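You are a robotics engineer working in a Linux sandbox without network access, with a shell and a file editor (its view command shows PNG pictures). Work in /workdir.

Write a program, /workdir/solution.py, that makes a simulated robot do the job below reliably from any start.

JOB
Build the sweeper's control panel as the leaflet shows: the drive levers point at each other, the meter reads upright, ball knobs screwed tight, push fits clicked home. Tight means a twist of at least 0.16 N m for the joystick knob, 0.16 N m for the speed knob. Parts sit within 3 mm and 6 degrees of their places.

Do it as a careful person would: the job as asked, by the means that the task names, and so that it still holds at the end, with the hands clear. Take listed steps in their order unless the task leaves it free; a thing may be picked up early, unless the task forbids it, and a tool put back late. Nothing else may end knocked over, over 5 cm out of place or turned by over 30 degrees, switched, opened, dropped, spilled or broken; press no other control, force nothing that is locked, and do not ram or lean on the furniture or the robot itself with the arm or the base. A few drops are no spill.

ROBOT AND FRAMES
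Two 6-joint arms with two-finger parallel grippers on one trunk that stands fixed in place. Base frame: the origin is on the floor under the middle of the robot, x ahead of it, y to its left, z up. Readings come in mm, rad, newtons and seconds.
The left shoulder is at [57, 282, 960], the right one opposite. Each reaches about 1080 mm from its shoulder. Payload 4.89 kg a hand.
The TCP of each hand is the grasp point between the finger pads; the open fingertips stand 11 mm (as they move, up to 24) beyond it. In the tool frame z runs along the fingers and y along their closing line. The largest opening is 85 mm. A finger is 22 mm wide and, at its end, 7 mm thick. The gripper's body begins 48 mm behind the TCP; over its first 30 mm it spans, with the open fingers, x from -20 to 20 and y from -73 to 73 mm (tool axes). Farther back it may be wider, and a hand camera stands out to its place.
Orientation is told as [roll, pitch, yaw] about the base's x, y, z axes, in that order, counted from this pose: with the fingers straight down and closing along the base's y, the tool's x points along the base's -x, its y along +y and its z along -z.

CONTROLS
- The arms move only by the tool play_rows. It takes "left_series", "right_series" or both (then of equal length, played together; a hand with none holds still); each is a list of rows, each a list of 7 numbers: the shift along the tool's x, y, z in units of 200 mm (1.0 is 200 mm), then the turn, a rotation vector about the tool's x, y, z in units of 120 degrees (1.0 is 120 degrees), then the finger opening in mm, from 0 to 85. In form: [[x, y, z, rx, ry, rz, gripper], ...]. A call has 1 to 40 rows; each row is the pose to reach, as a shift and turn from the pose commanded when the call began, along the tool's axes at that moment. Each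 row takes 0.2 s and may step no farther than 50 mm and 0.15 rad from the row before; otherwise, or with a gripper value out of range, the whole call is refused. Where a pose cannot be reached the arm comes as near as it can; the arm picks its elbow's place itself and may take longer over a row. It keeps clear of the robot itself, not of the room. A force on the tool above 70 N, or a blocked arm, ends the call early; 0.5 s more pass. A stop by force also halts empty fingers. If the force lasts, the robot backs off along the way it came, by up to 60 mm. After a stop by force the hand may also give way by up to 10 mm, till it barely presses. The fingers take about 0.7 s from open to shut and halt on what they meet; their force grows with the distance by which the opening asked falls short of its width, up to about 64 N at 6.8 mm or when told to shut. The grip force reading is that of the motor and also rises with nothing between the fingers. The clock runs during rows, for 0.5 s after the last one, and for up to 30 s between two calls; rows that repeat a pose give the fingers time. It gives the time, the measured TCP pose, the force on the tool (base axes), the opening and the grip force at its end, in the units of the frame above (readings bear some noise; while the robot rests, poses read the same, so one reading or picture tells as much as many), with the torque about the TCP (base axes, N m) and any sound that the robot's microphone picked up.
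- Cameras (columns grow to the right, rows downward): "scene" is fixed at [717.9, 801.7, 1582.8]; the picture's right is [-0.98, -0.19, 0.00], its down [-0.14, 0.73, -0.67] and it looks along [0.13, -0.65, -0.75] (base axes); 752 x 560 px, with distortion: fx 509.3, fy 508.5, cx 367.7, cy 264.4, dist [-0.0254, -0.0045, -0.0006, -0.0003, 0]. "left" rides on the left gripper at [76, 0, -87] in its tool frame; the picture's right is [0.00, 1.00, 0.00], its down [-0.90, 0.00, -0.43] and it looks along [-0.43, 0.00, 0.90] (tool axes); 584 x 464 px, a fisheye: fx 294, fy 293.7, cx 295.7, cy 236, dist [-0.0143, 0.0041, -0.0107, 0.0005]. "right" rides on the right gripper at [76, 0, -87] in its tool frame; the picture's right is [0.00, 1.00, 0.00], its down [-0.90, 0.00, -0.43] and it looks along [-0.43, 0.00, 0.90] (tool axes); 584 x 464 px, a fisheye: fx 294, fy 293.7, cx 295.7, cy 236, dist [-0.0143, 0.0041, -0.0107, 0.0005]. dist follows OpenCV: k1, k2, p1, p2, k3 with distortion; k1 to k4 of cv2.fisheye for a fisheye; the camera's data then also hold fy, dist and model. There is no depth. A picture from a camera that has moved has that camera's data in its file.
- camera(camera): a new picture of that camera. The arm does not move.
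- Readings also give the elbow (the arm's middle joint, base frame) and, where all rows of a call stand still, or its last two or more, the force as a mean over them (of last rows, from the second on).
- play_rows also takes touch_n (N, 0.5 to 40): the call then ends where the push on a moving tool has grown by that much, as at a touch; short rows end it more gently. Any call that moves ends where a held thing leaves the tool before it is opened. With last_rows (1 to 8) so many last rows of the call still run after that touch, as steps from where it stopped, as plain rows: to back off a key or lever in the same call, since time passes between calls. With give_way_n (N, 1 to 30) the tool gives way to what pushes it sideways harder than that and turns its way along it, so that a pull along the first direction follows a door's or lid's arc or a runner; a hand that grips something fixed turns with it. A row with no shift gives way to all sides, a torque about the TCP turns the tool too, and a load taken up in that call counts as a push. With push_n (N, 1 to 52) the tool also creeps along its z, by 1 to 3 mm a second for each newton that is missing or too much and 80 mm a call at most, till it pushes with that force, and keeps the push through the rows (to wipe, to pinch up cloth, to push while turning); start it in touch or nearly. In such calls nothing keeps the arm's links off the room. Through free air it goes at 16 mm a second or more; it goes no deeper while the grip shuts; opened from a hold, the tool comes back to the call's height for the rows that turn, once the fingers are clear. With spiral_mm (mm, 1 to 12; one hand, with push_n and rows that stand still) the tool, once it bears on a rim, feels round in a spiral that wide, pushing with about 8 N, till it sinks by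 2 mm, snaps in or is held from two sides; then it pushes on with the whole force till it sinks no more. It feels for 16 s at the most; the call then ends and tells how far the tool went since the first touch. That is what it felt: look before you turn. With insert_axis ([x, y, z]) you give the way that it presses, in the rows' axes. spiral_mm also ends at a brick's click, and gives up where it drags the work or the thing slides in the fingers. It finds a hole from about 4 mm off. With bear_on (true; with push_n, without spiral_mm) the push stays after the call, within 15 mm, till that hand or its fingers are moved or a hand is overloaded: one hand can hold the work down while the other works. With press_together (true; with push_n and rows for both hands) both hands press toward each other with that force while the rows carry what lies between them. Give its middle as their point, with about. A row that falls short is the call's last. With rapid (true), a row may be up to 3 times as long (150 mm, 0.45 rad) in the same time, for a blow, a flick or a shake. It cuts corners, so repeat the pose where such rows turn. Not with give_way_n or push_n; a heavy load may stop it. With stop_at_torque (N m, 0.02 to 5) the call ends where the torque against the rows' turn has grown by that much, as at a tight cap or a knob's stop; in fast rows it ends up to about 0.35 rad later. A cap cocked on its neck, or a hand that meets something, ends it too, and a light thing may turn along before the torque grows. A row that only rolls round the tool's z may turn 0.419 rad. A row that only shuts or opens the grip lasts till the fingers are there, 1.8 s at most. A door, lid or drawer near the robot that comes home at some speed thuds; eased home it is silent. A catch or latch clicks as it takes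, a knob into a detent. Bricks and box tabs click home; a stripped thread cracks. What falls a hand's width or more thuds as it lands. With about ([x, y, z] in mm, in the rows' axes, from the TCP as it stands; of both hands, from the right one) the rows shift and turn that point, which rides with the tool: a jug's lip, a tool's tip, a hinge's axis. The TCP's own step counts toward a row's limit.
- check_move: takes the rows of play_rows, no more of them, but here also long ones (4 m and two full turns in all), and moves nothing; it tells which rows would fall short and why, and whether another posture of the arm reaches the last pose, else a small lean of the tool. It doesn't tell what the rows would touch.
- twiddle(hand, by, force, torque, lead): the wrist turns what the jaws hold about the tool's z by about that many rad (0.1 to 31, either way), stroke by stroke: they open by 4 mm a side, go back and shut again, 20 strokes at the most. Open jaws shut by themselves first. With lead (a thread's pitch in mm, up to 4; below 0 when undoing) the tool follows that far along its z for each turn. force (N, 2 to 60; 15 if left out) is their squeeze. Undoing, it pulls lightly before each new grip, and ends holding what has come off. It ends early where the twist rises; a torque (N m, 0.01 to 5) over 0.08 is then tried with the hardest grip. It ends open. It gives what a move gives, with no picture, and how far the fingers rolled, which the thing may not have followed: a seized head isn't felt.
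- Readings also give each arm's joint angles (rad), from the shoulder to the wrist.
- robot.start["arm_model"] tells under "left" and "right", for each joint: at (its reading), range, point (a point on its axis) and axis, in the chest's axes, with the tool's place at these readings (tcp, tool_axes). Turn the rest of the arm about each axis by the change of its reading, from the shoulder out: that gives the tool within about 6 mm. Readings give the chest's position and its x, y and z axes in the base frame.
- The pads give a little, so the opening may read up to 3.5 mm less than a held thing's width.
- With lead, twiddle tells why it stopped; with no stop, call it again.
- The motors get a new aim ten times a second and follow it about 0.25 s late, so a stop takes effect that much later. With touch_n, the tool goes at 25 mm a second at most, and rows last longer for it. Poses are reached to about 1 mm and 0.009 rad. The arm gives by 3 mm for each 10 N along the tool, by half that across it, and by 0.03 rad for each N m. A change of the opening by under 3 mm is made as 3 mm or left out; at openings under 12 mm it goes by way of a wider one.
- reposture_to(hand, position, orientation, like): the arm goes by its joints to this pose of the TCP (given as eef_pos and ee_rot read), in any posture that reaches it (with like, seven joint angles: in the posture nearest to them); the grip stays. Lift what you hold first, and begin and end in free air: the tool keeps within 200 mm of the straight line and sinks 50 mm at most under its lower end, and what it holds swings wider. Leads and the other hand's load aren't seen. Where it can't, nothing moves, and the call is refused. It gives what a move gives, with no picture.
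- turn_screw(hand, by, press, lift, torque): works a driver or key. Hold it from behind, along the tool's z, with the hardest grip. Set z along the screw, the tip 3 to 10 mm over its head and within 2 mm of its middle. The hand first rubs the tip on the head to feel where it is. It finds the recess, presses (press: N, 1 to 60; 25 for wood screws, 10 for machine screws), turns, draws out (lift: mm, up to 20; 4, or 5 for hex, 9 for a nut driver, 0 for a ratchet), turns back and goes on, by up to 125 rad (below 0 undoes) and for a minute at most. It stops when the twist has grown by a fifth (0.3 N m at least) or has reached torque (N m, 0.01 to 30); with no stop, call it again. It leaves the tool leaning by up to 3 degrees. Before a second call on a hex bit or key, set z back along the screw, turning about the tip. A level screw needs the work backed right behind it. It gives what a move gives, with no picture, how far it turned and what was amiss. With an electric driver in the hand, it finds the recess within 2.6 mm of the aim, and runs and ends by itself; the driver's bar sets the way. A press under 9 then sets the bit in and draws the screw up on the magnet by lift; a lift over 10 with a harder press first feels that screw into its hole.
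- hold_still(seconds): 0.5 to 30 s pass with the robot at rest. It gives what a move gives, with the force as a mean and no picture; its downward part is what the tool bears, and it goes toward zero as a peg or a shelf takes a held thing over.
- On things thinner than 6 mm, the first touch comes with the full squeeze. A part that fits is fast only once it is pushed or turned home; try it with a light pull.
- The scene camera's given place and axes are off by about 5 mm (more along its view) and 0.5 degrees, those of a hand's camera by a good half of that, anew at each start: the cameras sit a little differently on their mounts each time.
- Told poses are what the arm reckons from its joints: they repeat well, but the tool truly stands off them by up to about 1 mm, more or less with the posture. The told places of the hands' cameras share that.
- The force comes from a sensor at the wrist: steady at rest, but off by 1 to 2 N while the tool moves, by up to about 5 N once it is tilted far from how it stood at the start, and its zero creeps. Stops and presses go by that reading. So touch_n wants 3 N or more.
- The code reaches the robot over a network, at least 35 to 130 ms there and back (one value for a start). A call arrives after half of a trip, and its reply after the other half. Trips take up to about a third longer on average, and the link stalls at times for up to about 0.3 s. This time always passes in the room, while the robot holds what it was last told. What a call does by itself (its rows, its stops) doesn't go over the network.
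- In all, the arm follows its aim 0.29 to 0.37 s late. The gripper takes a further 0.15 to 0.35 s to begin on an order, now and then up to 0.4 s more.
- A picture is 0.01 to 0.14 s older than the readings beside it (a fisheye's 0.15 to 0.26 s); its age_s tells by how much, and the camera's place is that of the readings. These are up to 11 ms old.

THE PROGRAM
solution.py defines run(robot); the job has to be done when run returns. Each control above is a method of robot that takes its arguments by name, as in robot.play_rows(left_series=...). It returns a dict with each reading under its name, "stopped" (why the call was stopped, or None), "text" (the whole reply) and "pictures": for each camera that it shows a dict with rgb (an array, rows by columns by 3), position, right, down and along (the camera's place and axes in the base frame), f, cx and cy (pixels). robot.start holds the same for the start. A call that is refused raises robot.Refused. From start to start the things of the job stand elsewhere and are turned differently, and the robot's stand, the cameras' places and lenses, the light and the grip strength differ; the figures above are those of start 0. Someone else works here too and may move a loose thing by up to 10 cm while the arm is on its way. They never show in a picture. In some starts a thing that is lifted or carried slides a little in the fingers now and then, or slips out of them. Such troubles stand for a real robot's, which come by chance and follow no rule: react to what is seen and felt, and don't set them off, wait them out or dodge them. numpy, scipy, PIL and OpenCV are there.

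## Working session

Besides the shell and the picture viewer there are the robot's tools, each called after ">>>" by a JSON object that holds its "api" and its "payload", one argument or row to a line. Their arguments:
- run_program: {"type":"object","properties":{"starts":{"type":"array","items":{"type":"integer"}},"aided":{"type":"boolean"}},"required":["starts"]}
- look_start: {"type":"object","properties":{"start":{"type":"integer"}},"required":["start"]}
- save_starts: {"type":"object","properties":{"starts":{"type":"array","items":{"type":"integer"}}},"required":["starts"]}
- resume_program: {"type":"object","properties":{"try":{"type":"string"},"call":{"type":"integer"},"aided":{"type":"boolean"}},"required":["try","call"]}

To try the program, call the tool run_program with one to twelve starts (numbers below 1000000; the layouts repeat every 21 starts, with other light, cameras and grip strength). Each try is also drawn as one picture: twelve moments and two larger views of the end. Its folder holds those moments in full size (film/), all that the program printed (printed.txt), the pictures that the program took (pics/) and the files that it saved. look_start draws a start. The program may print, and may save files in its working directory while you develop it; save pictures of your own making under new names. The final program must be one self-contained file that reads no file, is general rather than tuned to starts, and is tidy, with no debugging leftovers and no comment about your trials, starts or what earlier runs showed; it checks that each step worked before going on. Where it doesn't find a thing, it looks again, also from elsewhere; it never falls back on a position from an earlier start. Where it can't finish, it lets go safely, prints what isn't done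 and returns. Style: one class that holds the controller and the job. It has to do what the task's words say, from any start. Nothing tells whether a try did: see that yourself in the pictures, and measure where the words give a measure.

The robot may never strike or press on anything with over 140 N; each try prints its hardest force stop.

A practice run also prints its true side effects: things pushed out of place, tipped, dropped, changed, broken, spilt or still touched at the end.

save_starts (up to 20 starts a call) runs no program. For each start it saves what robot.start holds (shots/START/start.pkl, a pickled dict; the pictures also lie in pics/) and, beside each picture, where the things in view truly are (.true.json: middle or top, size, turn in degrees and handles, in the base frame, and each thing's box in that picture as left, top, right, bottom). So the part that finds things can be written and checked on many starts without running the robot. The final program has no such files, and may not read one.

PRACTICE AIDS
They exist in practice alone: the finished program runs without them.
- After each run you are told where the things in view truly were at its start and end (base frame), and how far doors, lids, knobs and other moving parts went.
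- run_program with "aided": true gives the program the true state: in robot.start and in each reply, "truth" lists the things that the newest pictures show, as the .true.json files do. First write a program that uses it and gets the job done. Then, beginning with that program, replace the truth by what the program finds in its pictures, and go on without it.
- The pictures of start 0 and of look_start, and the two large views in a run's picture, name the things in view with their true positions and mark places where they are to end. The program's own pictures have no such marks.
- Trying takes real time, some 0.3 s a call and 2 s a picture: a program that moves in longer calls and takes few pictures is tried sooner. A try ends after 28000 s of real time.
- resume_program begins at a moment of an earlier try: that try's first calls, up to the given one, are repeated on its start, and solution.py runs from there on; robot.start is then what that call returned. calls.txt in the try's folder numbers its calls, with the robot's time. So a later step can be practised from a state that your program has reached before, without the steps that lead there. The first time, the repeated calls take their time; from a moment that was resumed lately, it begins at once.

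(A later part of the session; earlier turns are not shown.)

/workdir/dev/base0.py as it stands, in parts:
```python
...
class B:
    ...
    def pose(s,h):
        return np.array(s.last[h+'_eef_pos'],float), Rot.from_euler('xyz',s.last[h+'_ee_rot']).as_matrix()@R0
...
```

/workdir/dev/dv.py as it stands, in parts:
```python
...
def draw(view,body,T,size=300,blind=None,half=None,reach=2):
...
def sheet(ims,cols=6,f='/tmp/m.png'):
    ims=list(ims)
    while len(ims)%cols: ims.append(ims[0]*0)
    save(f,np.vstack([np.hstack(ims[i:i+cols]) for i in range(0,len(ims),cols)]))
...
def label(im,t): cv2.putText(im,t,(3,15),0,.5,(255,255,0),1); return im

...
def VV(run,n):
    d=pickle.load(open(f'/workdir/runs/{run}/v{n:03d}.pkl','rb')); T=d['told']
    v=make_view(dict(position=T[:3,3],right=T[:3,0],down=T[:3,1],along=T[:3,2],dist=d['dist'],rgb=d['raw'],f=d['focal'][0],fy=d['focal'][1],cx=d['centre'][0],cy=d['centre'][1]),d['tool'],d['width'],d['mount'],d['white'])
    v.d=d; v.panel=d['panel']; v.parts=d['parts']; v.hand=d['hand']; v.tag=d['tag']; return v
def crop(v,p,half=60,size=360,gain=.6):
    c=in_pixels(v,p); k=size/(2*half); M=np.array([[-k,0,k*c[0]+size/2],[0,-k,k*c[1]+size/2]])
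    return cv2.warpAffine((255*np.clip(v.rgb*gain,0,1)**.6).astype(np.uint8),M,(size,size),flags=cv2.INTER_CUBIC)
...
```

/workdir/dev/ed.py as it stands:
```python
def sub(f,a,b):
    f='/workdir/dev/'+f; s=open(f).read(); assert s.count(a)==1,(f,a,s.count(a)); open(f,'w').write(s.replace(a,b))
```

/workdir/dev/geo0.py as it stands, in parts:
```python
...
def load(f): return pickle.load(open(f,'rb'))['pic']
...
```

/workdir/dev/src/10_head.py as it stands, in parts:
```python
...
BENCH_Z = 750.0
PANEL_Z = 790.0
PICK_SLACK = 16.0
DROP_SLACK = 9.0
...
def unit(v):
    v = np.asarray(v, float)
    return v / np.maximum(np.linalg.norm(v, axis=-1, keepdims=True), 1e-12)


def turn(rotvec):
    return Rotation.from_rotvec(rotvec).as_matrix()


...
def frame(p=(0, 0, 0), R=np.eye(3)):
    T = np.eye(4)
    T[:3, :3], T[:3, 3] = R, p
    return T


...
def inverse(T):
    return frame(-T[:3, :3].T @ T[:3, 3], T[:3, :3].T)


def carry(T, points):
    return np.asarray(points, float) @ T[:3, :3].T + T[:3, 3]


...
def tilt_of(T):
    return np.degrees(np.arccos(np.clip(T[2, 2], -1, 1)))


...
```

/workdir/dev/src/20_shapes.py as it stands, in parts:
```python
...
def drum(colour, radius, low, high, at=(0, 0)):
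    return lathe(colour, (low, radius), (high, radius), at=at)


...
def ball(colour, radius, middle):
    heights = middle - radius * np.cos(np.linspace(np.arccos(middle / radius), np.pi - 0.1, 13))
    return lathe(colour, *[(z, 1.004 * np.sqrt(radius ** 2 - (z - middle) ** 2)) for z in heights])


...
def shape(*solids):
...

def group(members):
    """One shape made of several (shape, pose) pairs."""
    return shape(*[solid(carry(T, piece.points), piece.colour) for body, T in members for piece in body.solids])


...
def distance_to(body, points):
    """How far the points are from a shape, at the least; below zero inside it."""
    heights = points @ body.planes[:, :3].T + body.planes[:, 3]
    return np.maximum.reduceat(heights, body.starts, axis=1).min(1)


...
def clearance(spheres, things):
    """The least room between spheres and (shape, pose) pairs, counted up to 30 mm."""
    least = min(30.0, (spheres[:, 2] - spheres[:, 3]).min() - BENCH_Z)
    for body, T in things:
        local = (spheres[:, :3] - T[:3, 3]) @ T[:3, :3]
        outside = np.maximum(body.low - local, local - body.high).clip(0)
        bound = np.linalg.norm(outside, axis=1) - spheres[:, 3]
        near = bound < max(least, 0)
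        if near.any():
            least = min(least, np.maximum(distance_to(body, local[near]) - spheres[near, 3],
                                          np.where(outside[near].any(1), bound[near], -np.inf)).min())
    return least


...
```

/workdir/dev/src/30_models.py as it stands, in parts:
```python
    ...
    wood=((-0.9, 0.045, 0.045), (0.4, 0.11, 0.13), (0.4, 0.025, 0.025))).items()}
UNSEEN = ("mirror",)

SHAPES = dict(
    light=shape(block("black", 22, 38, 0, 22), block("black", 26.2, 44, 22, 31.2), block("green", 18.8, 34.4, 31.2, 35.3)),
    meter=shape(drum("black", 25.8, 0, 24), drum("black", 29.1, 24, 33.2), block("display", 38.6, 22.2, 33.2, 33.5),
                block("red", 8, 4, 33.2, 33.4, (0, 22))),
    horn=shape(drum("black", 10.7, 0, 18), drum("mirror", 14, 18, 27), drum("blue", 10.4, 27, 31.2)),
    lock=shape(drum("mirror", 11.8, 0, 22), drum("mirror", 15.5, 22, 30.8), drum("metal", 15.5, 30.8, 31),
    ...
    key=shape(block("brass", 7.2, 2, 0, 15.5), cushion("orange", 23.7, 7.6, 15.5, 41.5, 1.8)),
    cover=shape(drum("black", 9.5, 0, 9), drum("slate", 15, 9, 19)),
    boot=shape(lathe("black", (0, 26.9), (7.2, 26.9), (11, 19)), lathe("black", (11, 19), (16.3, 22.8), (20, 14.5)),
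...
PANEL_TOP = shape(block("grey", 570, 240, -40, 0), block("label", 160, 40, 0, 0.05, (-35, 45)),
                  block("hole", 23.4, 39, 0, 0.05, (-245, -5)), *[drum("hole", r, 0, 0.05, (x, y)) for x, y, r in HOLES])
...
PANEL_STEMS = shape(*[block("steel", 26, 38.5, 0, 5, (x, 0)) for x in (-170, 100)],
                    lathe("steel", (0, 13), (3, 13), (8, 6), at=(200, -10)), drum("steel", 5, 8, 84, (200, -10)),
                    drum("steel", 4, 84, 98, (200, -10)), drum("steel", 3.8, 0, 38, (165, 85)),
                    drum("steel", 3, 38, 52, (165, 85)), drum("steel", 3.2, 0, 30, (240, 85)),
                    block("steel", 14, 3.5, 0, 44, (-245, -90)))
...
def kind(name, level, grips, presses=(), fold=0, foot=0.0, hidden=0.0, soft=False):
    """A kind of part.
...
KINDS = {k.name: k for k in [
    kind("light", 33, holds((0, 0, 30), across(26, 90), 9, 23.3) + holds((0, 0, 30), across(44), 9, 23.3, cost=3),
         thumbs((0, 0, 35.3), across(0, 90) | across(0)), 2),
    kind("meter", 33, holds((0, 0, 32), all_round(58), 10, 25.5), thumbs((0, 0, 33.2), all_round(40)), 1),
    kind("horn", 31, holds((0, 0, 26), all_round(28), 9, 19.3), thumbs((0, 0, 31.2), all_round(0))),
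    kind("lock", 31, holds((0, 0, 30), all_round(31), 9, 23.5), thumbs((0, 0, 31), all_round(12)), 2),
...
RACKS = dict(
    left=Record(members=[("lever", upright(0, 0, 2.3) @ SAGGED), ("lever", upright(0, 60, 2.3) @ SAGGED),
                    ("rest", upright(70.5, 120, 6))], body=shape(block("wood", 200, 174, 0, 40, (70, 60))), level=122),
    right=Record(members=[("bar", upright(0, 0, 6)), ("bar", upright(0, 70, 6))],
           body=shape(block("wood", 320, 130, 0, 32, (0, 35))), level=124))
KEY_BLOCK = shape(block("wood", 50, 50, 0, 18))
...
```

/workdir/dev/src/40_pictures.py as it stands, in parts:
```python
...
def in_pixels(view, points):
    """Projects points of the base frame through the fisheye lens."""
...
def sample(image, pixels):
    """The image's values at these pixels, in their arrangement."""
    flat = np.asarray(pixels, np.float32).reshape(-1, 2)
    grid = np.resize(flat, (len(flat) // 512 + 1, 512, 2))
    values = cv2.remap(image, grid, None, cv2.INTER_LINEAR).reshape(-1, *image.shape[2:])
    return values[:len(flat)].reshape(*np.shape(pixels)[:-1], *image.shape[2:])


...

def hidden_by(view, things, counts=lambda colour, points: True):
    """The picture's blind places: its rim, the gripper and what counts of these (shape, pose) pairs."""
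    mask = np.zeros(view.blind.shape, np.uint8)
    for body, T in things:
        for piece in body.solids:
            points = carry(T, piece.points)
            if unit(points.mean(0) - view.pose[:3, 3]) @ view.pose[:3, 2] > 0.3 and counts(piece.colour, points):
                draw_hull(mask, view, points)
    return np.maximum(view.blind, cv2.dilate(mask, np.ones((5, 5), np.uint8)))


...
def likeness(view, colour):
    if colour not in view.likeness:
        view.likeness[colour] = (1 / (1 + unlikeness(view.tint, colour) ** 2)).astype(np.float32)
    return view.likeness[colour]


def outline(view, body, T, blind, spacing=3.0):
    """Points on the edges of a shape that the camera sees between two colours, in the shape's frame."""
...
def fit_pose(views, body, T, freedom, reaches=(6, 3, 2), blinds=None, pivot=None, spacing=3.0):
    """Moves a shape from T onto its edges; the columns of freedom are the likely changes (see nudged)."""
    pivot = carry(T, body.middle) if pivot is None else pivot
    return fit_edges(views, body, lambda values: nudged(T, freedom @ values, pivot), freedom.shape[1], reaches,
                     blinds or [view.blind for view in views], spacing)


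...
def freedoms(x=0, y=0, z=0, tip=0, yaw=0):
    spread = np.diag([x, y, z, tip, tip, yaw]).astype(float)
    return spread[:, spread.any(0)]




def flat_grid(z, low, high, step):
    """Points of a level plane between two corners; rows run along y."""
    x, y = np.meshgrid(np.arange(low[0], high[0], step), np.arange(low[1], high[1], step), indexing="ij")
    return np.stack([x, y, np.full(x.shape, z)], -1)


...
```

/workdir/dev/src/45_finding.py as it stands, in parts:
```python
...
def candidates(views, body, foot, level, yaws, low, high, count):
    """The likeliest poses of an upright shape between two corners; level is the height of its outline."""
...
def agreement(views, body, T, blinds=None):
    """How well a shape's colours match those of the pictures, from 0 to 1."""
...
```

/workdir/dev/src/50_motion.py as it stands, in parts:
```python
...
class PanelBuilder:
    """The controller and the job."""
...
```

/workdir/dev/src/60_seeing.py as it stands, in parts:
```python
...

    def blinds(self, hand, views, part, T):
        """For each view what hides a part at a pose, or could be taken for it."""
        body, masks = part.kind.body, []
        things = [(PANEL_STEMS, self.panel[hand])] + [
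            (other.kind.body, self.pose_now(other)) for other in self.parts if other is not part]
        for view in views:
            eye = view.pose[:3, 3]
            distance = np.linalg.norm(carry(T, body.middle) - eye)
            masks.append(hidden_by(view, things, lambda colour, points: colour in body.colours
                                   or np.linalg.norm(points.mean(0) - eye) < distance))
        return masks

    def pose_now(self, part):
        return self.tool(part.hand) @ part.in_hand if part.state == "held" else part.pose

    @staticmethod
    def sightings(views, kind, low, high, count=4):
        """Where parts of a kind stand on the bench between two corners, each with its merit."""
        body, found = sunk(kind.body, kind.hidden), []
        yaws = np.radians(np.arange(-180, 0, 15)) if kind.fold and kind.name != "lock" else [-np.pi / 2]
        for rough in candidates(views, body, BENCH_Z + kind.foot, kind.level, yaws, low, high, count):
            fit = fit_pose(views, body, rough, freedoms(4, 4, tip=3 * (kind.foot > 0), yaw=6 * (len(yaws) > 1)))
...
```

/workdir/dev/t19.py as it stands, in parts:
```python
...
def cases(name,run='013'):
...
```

View /tmp/m.png

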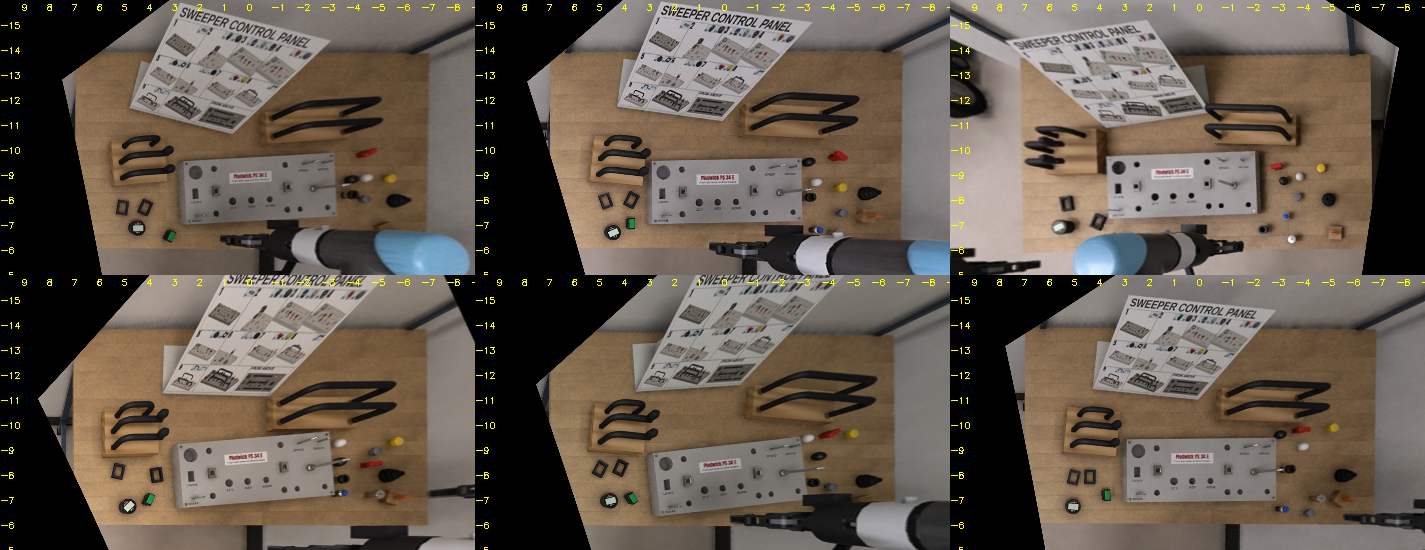

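```bash
cd /workdir/dev; python - <<'E'
from ed import sub
sub('src/10_head.py','PANEL_Z = 790.0','PANEL_Z = 790.0\nWALL_Y = -772.0')
sub('src/20_shapes.py','''counted up to 30 mm."""
    least = min(30.0, (spheres[:, 2] - spheres[:, 3]).min() - BENCH_Z)''','''the bench or the wall, counted up to 30 mm."""
    least = min(30.0, (spheres[:, 1:3] - spheres[:, 3:] - (WALL_Y, BENCH_Z)).min())''')
E
cat > cs.py <<'E'
from dv import *
def CASES(pat='019'):
    out=[]
    for f in sorted(glob.glob(f'/workdir/runs/{pat}_start*/cases.pkl')):
        for c in pickle.load(open(f,'rb')): out.append(Record(run=f.split('/')[-2],**c))
    return out
if __name__=='__main__':
    ims=[]
    for i,c in enumerate(CASES()):
        if c.name in('speed','joystick'):
            v=VV(c.run,c.views[1]); g=flat_grid(775,c.last[:2,3]-240,c.last[:2,3]+240,2.)[::-1,::-1]
            px=in_pixels(v,g); ims.append(label(np.ascontiguousarray((255*np.clip(sample(v.rgb,px)*.6,0,1)**.7).astype(np.uint8)[:240,:240]),f'{i} {c.name} z{c.last[2,3]:.0f}'))
    sheet(ims,6)
    print([(i,c.name) for i,c in enumerate(CASES())])
E
python cs.py
```

```text
[(0, 'horn'), (1, 'lock'), (2, 'seal'), (3, 'speed'), (4, 'lever'), (5, 'lever'), (6, 'bar'), (7, 'horn'), (8, 'lock'), (9, 'outlet'), (10, 'speed'), (11, 'joystick'), (12, 'lever'), (13, 'horn'), (14, 'lock'), (15, 'seal'), (16, 'seal'), (17, 'speed'), (18, 'brake'), (19, 'bar'), (20, 'horn'), (21, 'lock'), (22, 'outlet'), (23, 'seal'), (24, 'speed'), (25, 'joystick'), (26, 'broom'), (27, 'lever'), (28, 'bar'), (29, 'light'), (30, 'lock'), (31, 'cover'), (32, 'seal'), (33, 'speed'), (34, 'joystick'), (35, 'brake'), (36, 'bar'), (37, 'bar'), (38, 'horn'), (39, 'lock'), (40, 'seal'), (41, 'speed'), (42, 'joystick'), (43, 'bar'), (44, 'light'), (45, 'lock'), (46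, 'seal'), (47, 'speed'), (48, 'joystick'), (49, 'lever')]
```

View /tmp/m.png

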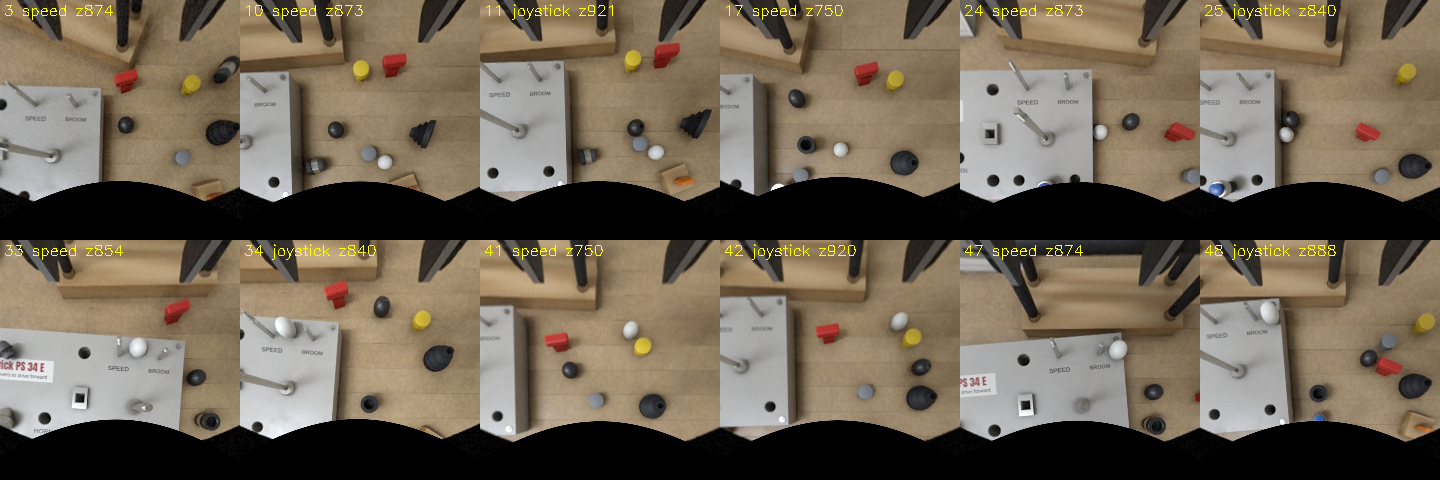

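```bash
cd /workdir/dev; cat > t31.py <<'E'
from cs import *
C=CASES(); ims=[]; out={}
for i,c in enumerate(C):
    if c.name not in('speed','joystick') or i in(3,17,41): continue
    r=14.7 if c.name=='speed' else 16.8; body=shape(ball(SHAPES[c.name].colours[0],r,r-.01)); vs=[VV(c.run,n) for n in c.views]; best=None
    for z in (750,790):
        for T in candidates(vs,body,z,r,[0],c.last[:2,3]-230,c.last[:2,3]+230,5):
            f=fit_pose(vs,body,T,freedoms(4,4,3)); m=f.support*agreement(vs,body,f.pose)
            if best is None or m>best[0]: best=m,f
    p=carry(best[1].pose,(0,0,r)); print(i,c.name,round(best[0],2),p); out[i]=p
    for v in vs: ims.append(label(crop(v,p,30,160,.45 if c.name=='speed' else 1.2),str(i)))
sheet(ims,9); pickle.dump(out,open('balls.pkl','wb'))
E
python t31.py
```

```text
10 speed 0.72 [ 774.1  -459.15  765.45]
11 joystick 0.72 [ 824.29 -415.26  768.26]
24 speed 0.41 [700.51 -27.12 763.56]
25 joystick 0.55 [ 786.05 -529.95  767.41]
33 speed 0.3 [713.95  13.66 804.58]
34 joystick 0.75 [ 942.64 -406.32  767.4 ]
42 joystick 0.9 [ 858.36 -520.4   766.9 ]
47 speed 0.35 [1110.79   40.31  766.47]
48 joystick 0.75 [ 851.01 -430.36  765.13]
```

View /tmp/m.png

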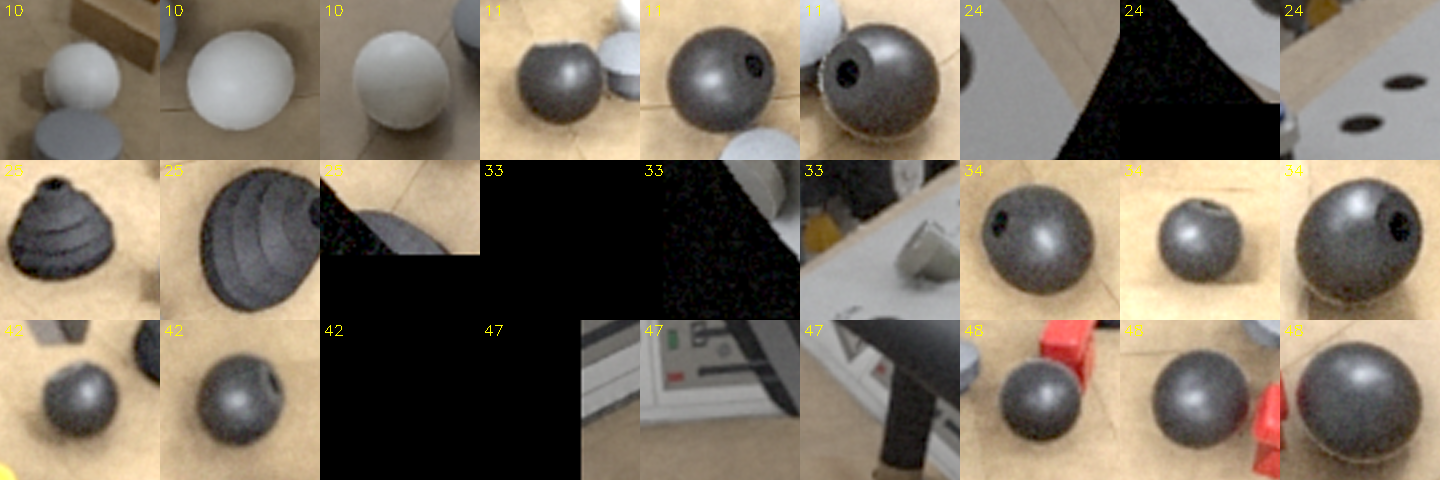

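```bash
cd /workdir/dev; cat > t32.py <<'E'
from cs import *
C=CASES(); ims=[]
for i,c in enumerate(C):
    if c.name in('lock','horn','cover','light','outlet') and c.truth:
        vs=[VV(c.run,n) for n in (c.more or c.views)]
        for v in vs[:2]: ims.append(label(crop(v,c.truth['centre'],34,144,.6),f'{i} {c.truth["foot_top_z"][0]:.0f}-{c.truth["foot_top_z"][1]:.0f}'))
for i,p in ((33,(880,-215,805)),(47,(905,-250,805))):
    for n in C[i].views[:2]: ims.append(label(crop(VV(C[i].run,n),p,50,144,.6),str(i)))
sheet(ims,10)
E
python t32.py
```

```text
(no output)
```

View /tmp/m.png

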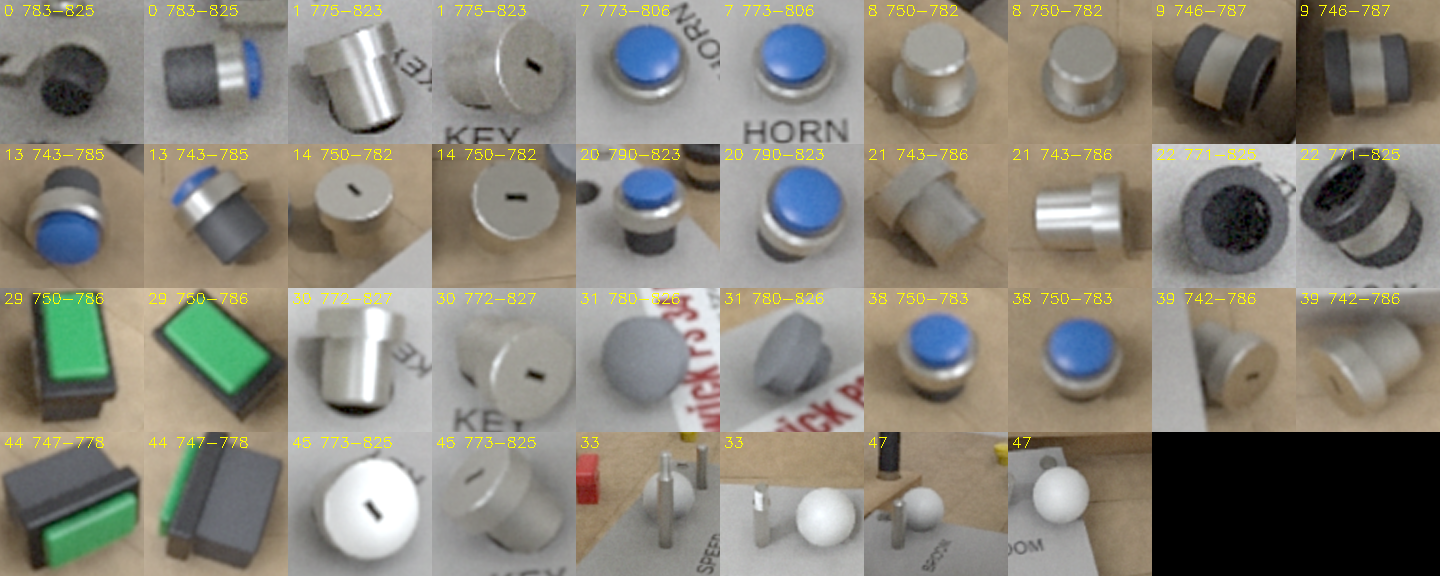

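```bash
cd /workdir/dev; python - <<'E'
from ed import sub
sub('src/30_models.py','''    white=(''','''    shade=((-1.6, -0.025, -0.035), (-0.2, 0.02, 0.02), (0.25, 0.02, 0.02)),
    shiny=((-1.0, -0.015, -0.015), (1.0, 0.07, 0.08), (0.3, 0.025, 0.025)),
    white=(''')
sub('src/30_models.py','''drum("black", 9.5, 0, 9), drum("slate"''','''drum("shade", 9.5, 0, 9), drum("slate"''')
sub('src/30_models.py','''UNSEEN = ("mirror",)''','''UNSEEN = ("mirror",)
FAINT = ("shiny", "metal", "white", "slate", "shade", "display", "brass")''')
sub('src/20_shapes.py','''def group(members):''','''def shining(body):
    """A shape whose mirroring faces count as seen."""
    return Record(**{**vars(body), "colours": np.where(body.colours == "mirror", "shiny", body.colours)})


def patches(body, count=180):
    """Points spread evenly over a shape's surface, with their normals and colours."""
    hulls = [ConvexHull(piece.points) for piece in body.solids]
    corners = np.vstack([hull.points[hull.simplices] for hull in hulls])
    normals = np.vstack([hull.equations[:, :3] for hull in hulls])
    colours = np.repeat(body.colours[:-1], [len(hull.simplices) for hull in hulls])
    area = np.linalg.norm(np.cross(corners[:, 1] - corners[:, 0], corners[:, 2] - corners[:, 0]), axis=1)
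    chance = np.random.default_rng(0)
    face = chance.choice(len(area), 30 * count, p=area / area.sum())
    points = np.einsum("nk,nki->ni", chance.dirichlet(np.ones(3), len(face)), corners[face])
    away, chosen = np.where(distance_to(body, points + 0.03 * normals[face]) > 0, np.inf, 0), []
    while len(chosen) < count:
        chosen.append(away.argmax())
        away = np.minimum(away, np.linalg.norm(points - points[chosen[-1]], axis=1))
    return Record(points=points[chosen], normals=normals[face[chosen]], colours=colours[face[chosen]])


def group(members):''')
s=open('src/60_seeing.py').read()
a=s.index('    def blinds('); b=s.index('    def pose_now(')
s=s[:a]+'''    def blinds(self, hand, views, part, T):
        """For each view what hides a part at a pose, or could be taken for it."""
        things = [(PANEL_STEMS, self.panel[hand]), (PANEL_TOP, self.panel[hand]), *self.fixtures.values(),
                  *((other.kind.body, self.pose_now(other)) for other in self.parts
                    if other is not part and other.state != "lost")]
        colours = {*part.kind.body.colours, *(["hole"] if "black" in part.kind.body.colours else [])}

        def mask(view):
            ends = np.array([view.pose[:3, 3], carry(T, part.kind.body.middle)])

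            def counts(piece, X):
                eye, middle = carry(inverse(X), ends)
                beside = (np.array([eye, middle]) @ piece.planes[:, :3].T + piece.planes[:, 3] > -6).all(0).any()
                nearer = np.linalg.norm(piece.points - eye, axis=1).min() < np.linalg.norm(middle - eye)
                return piece.colour in colours or (not beside if piece.colour in ("grey", "wood") else nearer)

            return hidden_by(view, things, counts)

        return [mask(view) for view in views]

'''+s[b:]
open('src/60_seeing.py','w').write(s)
sub('src/40_pictures.py','counts=lambda colour, points: True','counts=lambda piece, T: True')
sub('src/40_pictures.py','counts(piece.colour, points)','counts(piece, T)')
E
cat > src/47_searching.py <<'E'
def standing_out(view):
    """For each pixel how much it differs from the ground round about, from 0 to 1."""
    scale = np.array([40, 400, 400], np.float32)
    ground = (cv2.medianBlur(np.clip(view.tint * scale + 128, 0, 255).astype(np.uint8), 101) - 127.5) / scale
    return 1 - np.exp(-(((view.tint - ground) / (0.22, 0.022, 0.022)) ** 2).sum(-1))


def evidence(view, blind, colours):
    """For each colour a map of how much each pixel speaks for it (above zero) or against it."""
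    odd = standing_out(view) if set(colours) & set(FAINT) else 1
    maps = [(likeness(view, colour) * (odd if colour in FAINT else 1) - 0.35) * (1 - blind) for colour in colours]
    return [cv2.GaussianBlur(one.astype(np.float32), (0, 0), 1.5) for one in maps]


def search(views, blinds, body, low, high, count=6):
    """The likeliest poses of a shape that lies in any way between two corners.

    Random poses are bettered by random changes, each on its own, and the worst are given up as this goes on.
    """
    skin, chance = patches(body), np.random.default_rng(0)
    colours, layer = np.unique(skin.colours, return_inverse=True)
    maps = [evidence(view, blind, colours) for view, blind in zip(views, blinds)]
    stacks, (height, width) = [np.vstack(some) for some in maps], blinds[0].shape

    def rate(R, p, every=1):
        points, total = skin.points[::every] @ R.transpose(0, 2, 1) + p[:, None], 0
        for view, stack in zip(views, stacks):
            facing = unit(((view.pose[:3, 3] - p)[:, None] @ R)[:, 0] - body.middle) @ skin.normals[::every].T
            pixels = in_pixels(view, points).clip(0, (width - 1, height - 1)) + layer[::every, None] * (0, height)
            total = total + (sample(stack, pixels) * facing.clip(0)).mean(1)
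        return total - (BENCH_Z - 2 - points[..., 2].min(1)).clip(0) / 100

    def anywhere(number):
        return body.samples[chance.integers(len(body.samples), size=number), :, None]

    grid = np.vstack([flat_grid(z, low, high, 5.0).reshape(-1, 3) for z in np.arange(BENCH_Z + 5, BENCH_Z + 150, 7)])
    merit = sum(sample(np.max(some, axis=0), in_pixels(view, grid)) for view, some in zip(views, maps))
    weight = np.exp((merit - merit.max()) / 0.12 - (grid[:, 2] - PANEL_Z - 30).clip(0) / 30)
    R = Rotation.from_quat(chance.normal(size=(8000, 4))).as_matrix()
    p = grid[chance.choice(len(grid), len(R), p=weight / weight.sum())] - (R @ anywhere(len(R)))[..., 0]
    keep, tries = np.argsort(-rate(R, p, 3))[:120], 24
    R, p = R[keep], p[keep]
    for size, left in zip(np.geomspace(1, 0.12, 26), np.geomspace(120, 24, 26).astype(int)):
        number = len(R) * tries
        reach = size * chance.lognormal(0, 0.8, (number, 1)) * (np.arange(number) % tries > 0)[:, None]
        spin = chance.normal(size=(number, 3)) * (chance.random((number, 3)) < 0.5) * reach * 0.45
        shift = chance.normal(size=(number, 3)) * (chance.random((number, 3)) < 0.4) * reach * 7
        R, p, pivot = R.repeat(tries, 0), p.repeat(tries, 0), anywhere(number)
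        turned = R @ turn(spin)
        R, p = turned, p + (R @ (pivot + shift[..., None]) - turned @ pivot)[..., 0]
        score = rate(R, p, 1 + (size > 0.4)).reshape(-1, tries)
        keep = (score.argmax(1) + tries * np.arange(len(score)))[np.argsort(-score.max(1))[:left]]
        R, p = R[keep], p[keep]
    found = []
    for T in map(frame, p, R):
        if len(found) < count and all(unlike(body, T, other) for other in found):
            found.append(T)
    return found


def unlike(body, A, B):
    """Whether two poses of a shape differ in more than a turn that leaves it as it looks."""
    return (distance_to(body, carry(inverse(A) @ B, body.skin)).max() > 5
            or (A[:3, 2] @ B[:3, 2] < 0.5 and len(set(body.colours)) > 2))


E
cat > t33.py <<'E'
from cs import *
from dv import _st
import multiprocessing as mp
def builder(v):
    b=PanelBuilder(Record(start=_st)); b.panel[v.hand]=v.panel
    b.fixtures={k:(RACKS[k].body if k in RACKS else KEY_BLOCK,T) for k,T in v.d['fixtures'].items() if k in RACKS or k=='key'}
    b.parts=[Record(kind=KINDS[k],pose=T,state=s) for k,T,s in v.parts if s not in('held','dropped','lost')]; return b
def do(i):
    c=C[i]; vs=[VV(c.run,n) for n in (c.more[:3] or c.views)]; b=builder(vs[0]); part=Record(kind=KINDS[c.name]); body=shining(part.kind.body)
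    at=np.array(c.truth['centre'],float) if c.truth and c.more else carry(c.last,body.middle); t=time.time()
    X=frame((*at[:2],800))@frame(-body.middle); half=100 if c.more and body.high[2]<60 else 200
    Ts=search(vs,b.blinds(vs[0].hand,vs,part,X),body,at[:2]-half,at[:2]+half); t1=time.time()-t; res=[]
    for k,T in enumerate(Ts):
        bl=b.blinds(vs[0].hand,vs,part,T); f=fit_pose(vs,body,T,freedoms(3,3,3,8,8),(6,4,3,2),bl); f.a=agreement(vs,body,f.pose,bl); f.k=k; f.bl=bl; res.append(f)
    res.sort(key=lambda f:-f.support*f.a*min(1,f.seen/60)); f=res[0]; m=carry(f.pose,body.middle)
    txt=f'{i} {c.name} err {np.linalg.norm(m-c.truth["centre"]) if c.truth else -1:.0f} z{m[2]:.0f} tilt {tilt_of(f.pose):.0f} k{f.k} s{f.support:.2f} a{f.a:.2f} n{f.seen} next {res[1].support*res[1].a if len(res)>1 else 0:.2f} t{t1:.0f}/{time.time()-t:.0f}'
    j=int(np.argmax([len(outline(v,body,f.pose,q).points) for v,q in zip(vs,f.bl)]))
    return txt,label(draw(vs[j],body,f.pose,144,f.bl[j]),str(i))
C=CASES()
if __name__=='__main__':
    ids=list(map(int,sys.argv[1:])) or range(len(C)); cv2.setNumThreads(1)
    with mp.Pool(2) as P: R=P.map(do,ids,1)
    print('\n'.join(r[0] for r in R)); sheet([r[1] for r in R],10)
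E
export OMP_NUM_THREADS=1 OPENBLAS_NUM_THREADS=1; time python t33.py
```

```text
0 horn err 2 z805 tilt 75 k0 s0.57 a0.92 n209 next 0.00 t2/2
1 lock err 103 z792 tilt 106 k4 s0.21 a0.93 n155 next 0.20 t2/2
2 seal err 2 z755 tilt 180 k0 s0.89 a0.94 n485 next 0.00 t1/1
3 speed err -1 z789 tilt 101 k0 s0.20 a0.92 n118 next 0.00 t2/2
4 lever err 4 z802 tilt 92 k4 s0.68 a0.98 n704 next 0.66 t2/2
5 lever err 3 z813 tilt 43 k1 s0.69 a0.74 n529 next 0.50 t2/2
6 bar err 94 z830 tilt 144 k5 s0.62 a0.81 n650 next 0.44 t2/2
7 horn err 227 z879 tilt 106 k5 s0.24 a0.96 n77 next 0.18 t2/2
8 lock err 1 z766 tilt 178 k0 s0.54 a0.88 n152 next 0.36 t1/2
9 outlet err 1 z767 tilt 82 k0 s0.67 a0.90 n221 next 0.00 t2/2
10 speed err -1 z765 tilt 89 k0 s0.83 a0.81 n96 next 0.00 t1/2
11 joystick err 120 z770 tilt 5 k0 s0.33 a1.00 n129 next 0.00 t1/1
12 lever err 3 z783 tilt 89 k0 s0.75 a0.93 n580 next 0.70 t2/2
13 horn err 1 z764 tilt 72 k0 s0.70 a0.92 n204 next 0.00 t2/2
14 lock err 16 z780 tilt 100 k0 s0.28 a0.66 n189 next 0.17 t2/2
15 seal err 1 z756 tilt 179 k0 s0.88 a0.86 n437 next 0.00 t1/1
16 seal err 2 z796 tilt 180 k0 s0.92 a0.95 n362 next 0.00 t1/1
17 speed err -1 z762 tilt 94 k0 s0.85 a0.85 n112 next 0.00 t1/1
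18 brake err -1 z799 tilt 90 k0 s0.80 a0.99 n197 next 0.55 t1/2
19 bar err 2 z787 tilt 90 k0 s0.81 a0.96 n1017 next 0.30 t2/2
20 horn err 2 z806 tilt 2 k0 s0.60 a0.95 n238 next 0.00 t2/2
21 lock err 2 z764 tilt 164 k3 s0.33 a0.84 n155 next 0.22 t2/2
22 outlet err 175 z879 tilt 91 k0 s0.40 a0.85 n116 next 0.32 t2/2
23 seal err 1 z756 tilt 180 k0 s0.92 a0.84 n449 next 0.55 t1/2
24 speed err -1 z787 tilt 70 k0 s0.21 a0.71 n115 next 0.00 t2/2
25 joystick err -1 z771 tilt 81 k0 s0.45 a0.95 n124 next 0.00 t1/2
26 broom err -1 z761 tilt 20 k0 s0.52 a0.99 n135 next 0.50 t1/2
27 lever err 3 z781 tilt 89 k2 s0.81 a0.93 n368 next 0.75 t2/2
28 bar err 3 z785 tilt 116 k2 s0.76 a0.94 n926 next 0.71 t2/2
29 light err 233 z889 tilt 54 k2 s0.36 a0.91 n88 next 0.28 t1/2
30 lock err 100 z793 tilt 121 k3 s0.20 a0.95 n148 next 0.12 t2/2
31 cover err 9 z799 tilt 67 k0 s0.41 a0.95 n86 next 0.34 t1/2
32 seal err 221 z874 tilt 163 k4 s0.40 a0.98 n184 next 0.37 t1/2
33 speed err -1 z775 tilt 60 k0 s0.00 a0.00 n6 next 0.00 t1/2
34 joystick err -1 z768 tilt 22 k0 s0.50 a1.00 n66 next 0.48 t1/2
35 brake err -1 z814 tilt 166 k0 s0.54 a0.95 n208 next 0.46 t1/2
36 bar err 2 z778 tilt 79 k2 s0.69 a0.95 n952 next 0.65 t2/2
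37 bar err 3 z774 tilt 103 k1 s0.78 a0.94 n1068 next 0.72 t2/2
38 horn err 1 z765 tilt 2 k0 s0.54 a0.71 n225 next 0.00 t2/2
39 lock err 147 z773 tilt 14 k0 s0.92 a0.00 n7 next 0.00 t2/2
40 seal err 1 z796 tilt 180 k0 s0.90 a0.88 n450 next 0.00 t1/1
41 speed err -1 z762 tilt 89 k0 s0.93 a0.87 n108 next 0.32 t2/2
42 joystick err -1 z881 tilt 28 k0 s0.37 a0.99 n78 next 0.00 t1/1
43 bar err 2 z786 tilt 91 k1 s0.74 a0.95 n798 next 0.58 t2/2
44 light err 1 z763 tilt 79 k0 s0.58 a0.78 n265 next 0.10 t1/2
45 lock err 171 z807 tilt 73 k4 s0.17 a0.99 n100 next 0.16 t2/2
46 seal err -1 z887 tilt 34 k3 s0.42 a0.99 n132 next 0.40 t1/2
47 speed err -1 z803 tilt 113 k4 s0.35 a0.99 n37 next 0.32 t2/2
48 joystick err -1 z766 tilt 38 k0 s0.85 a0.93 n73 next 0.00 t1/1
49 lever err 6 z787 tilt 68 k2 s0.71 a0.88 n308 next 0.50 t2/2
real	0m46.628s
user	1m20.245s
sys	0m9.225s
```

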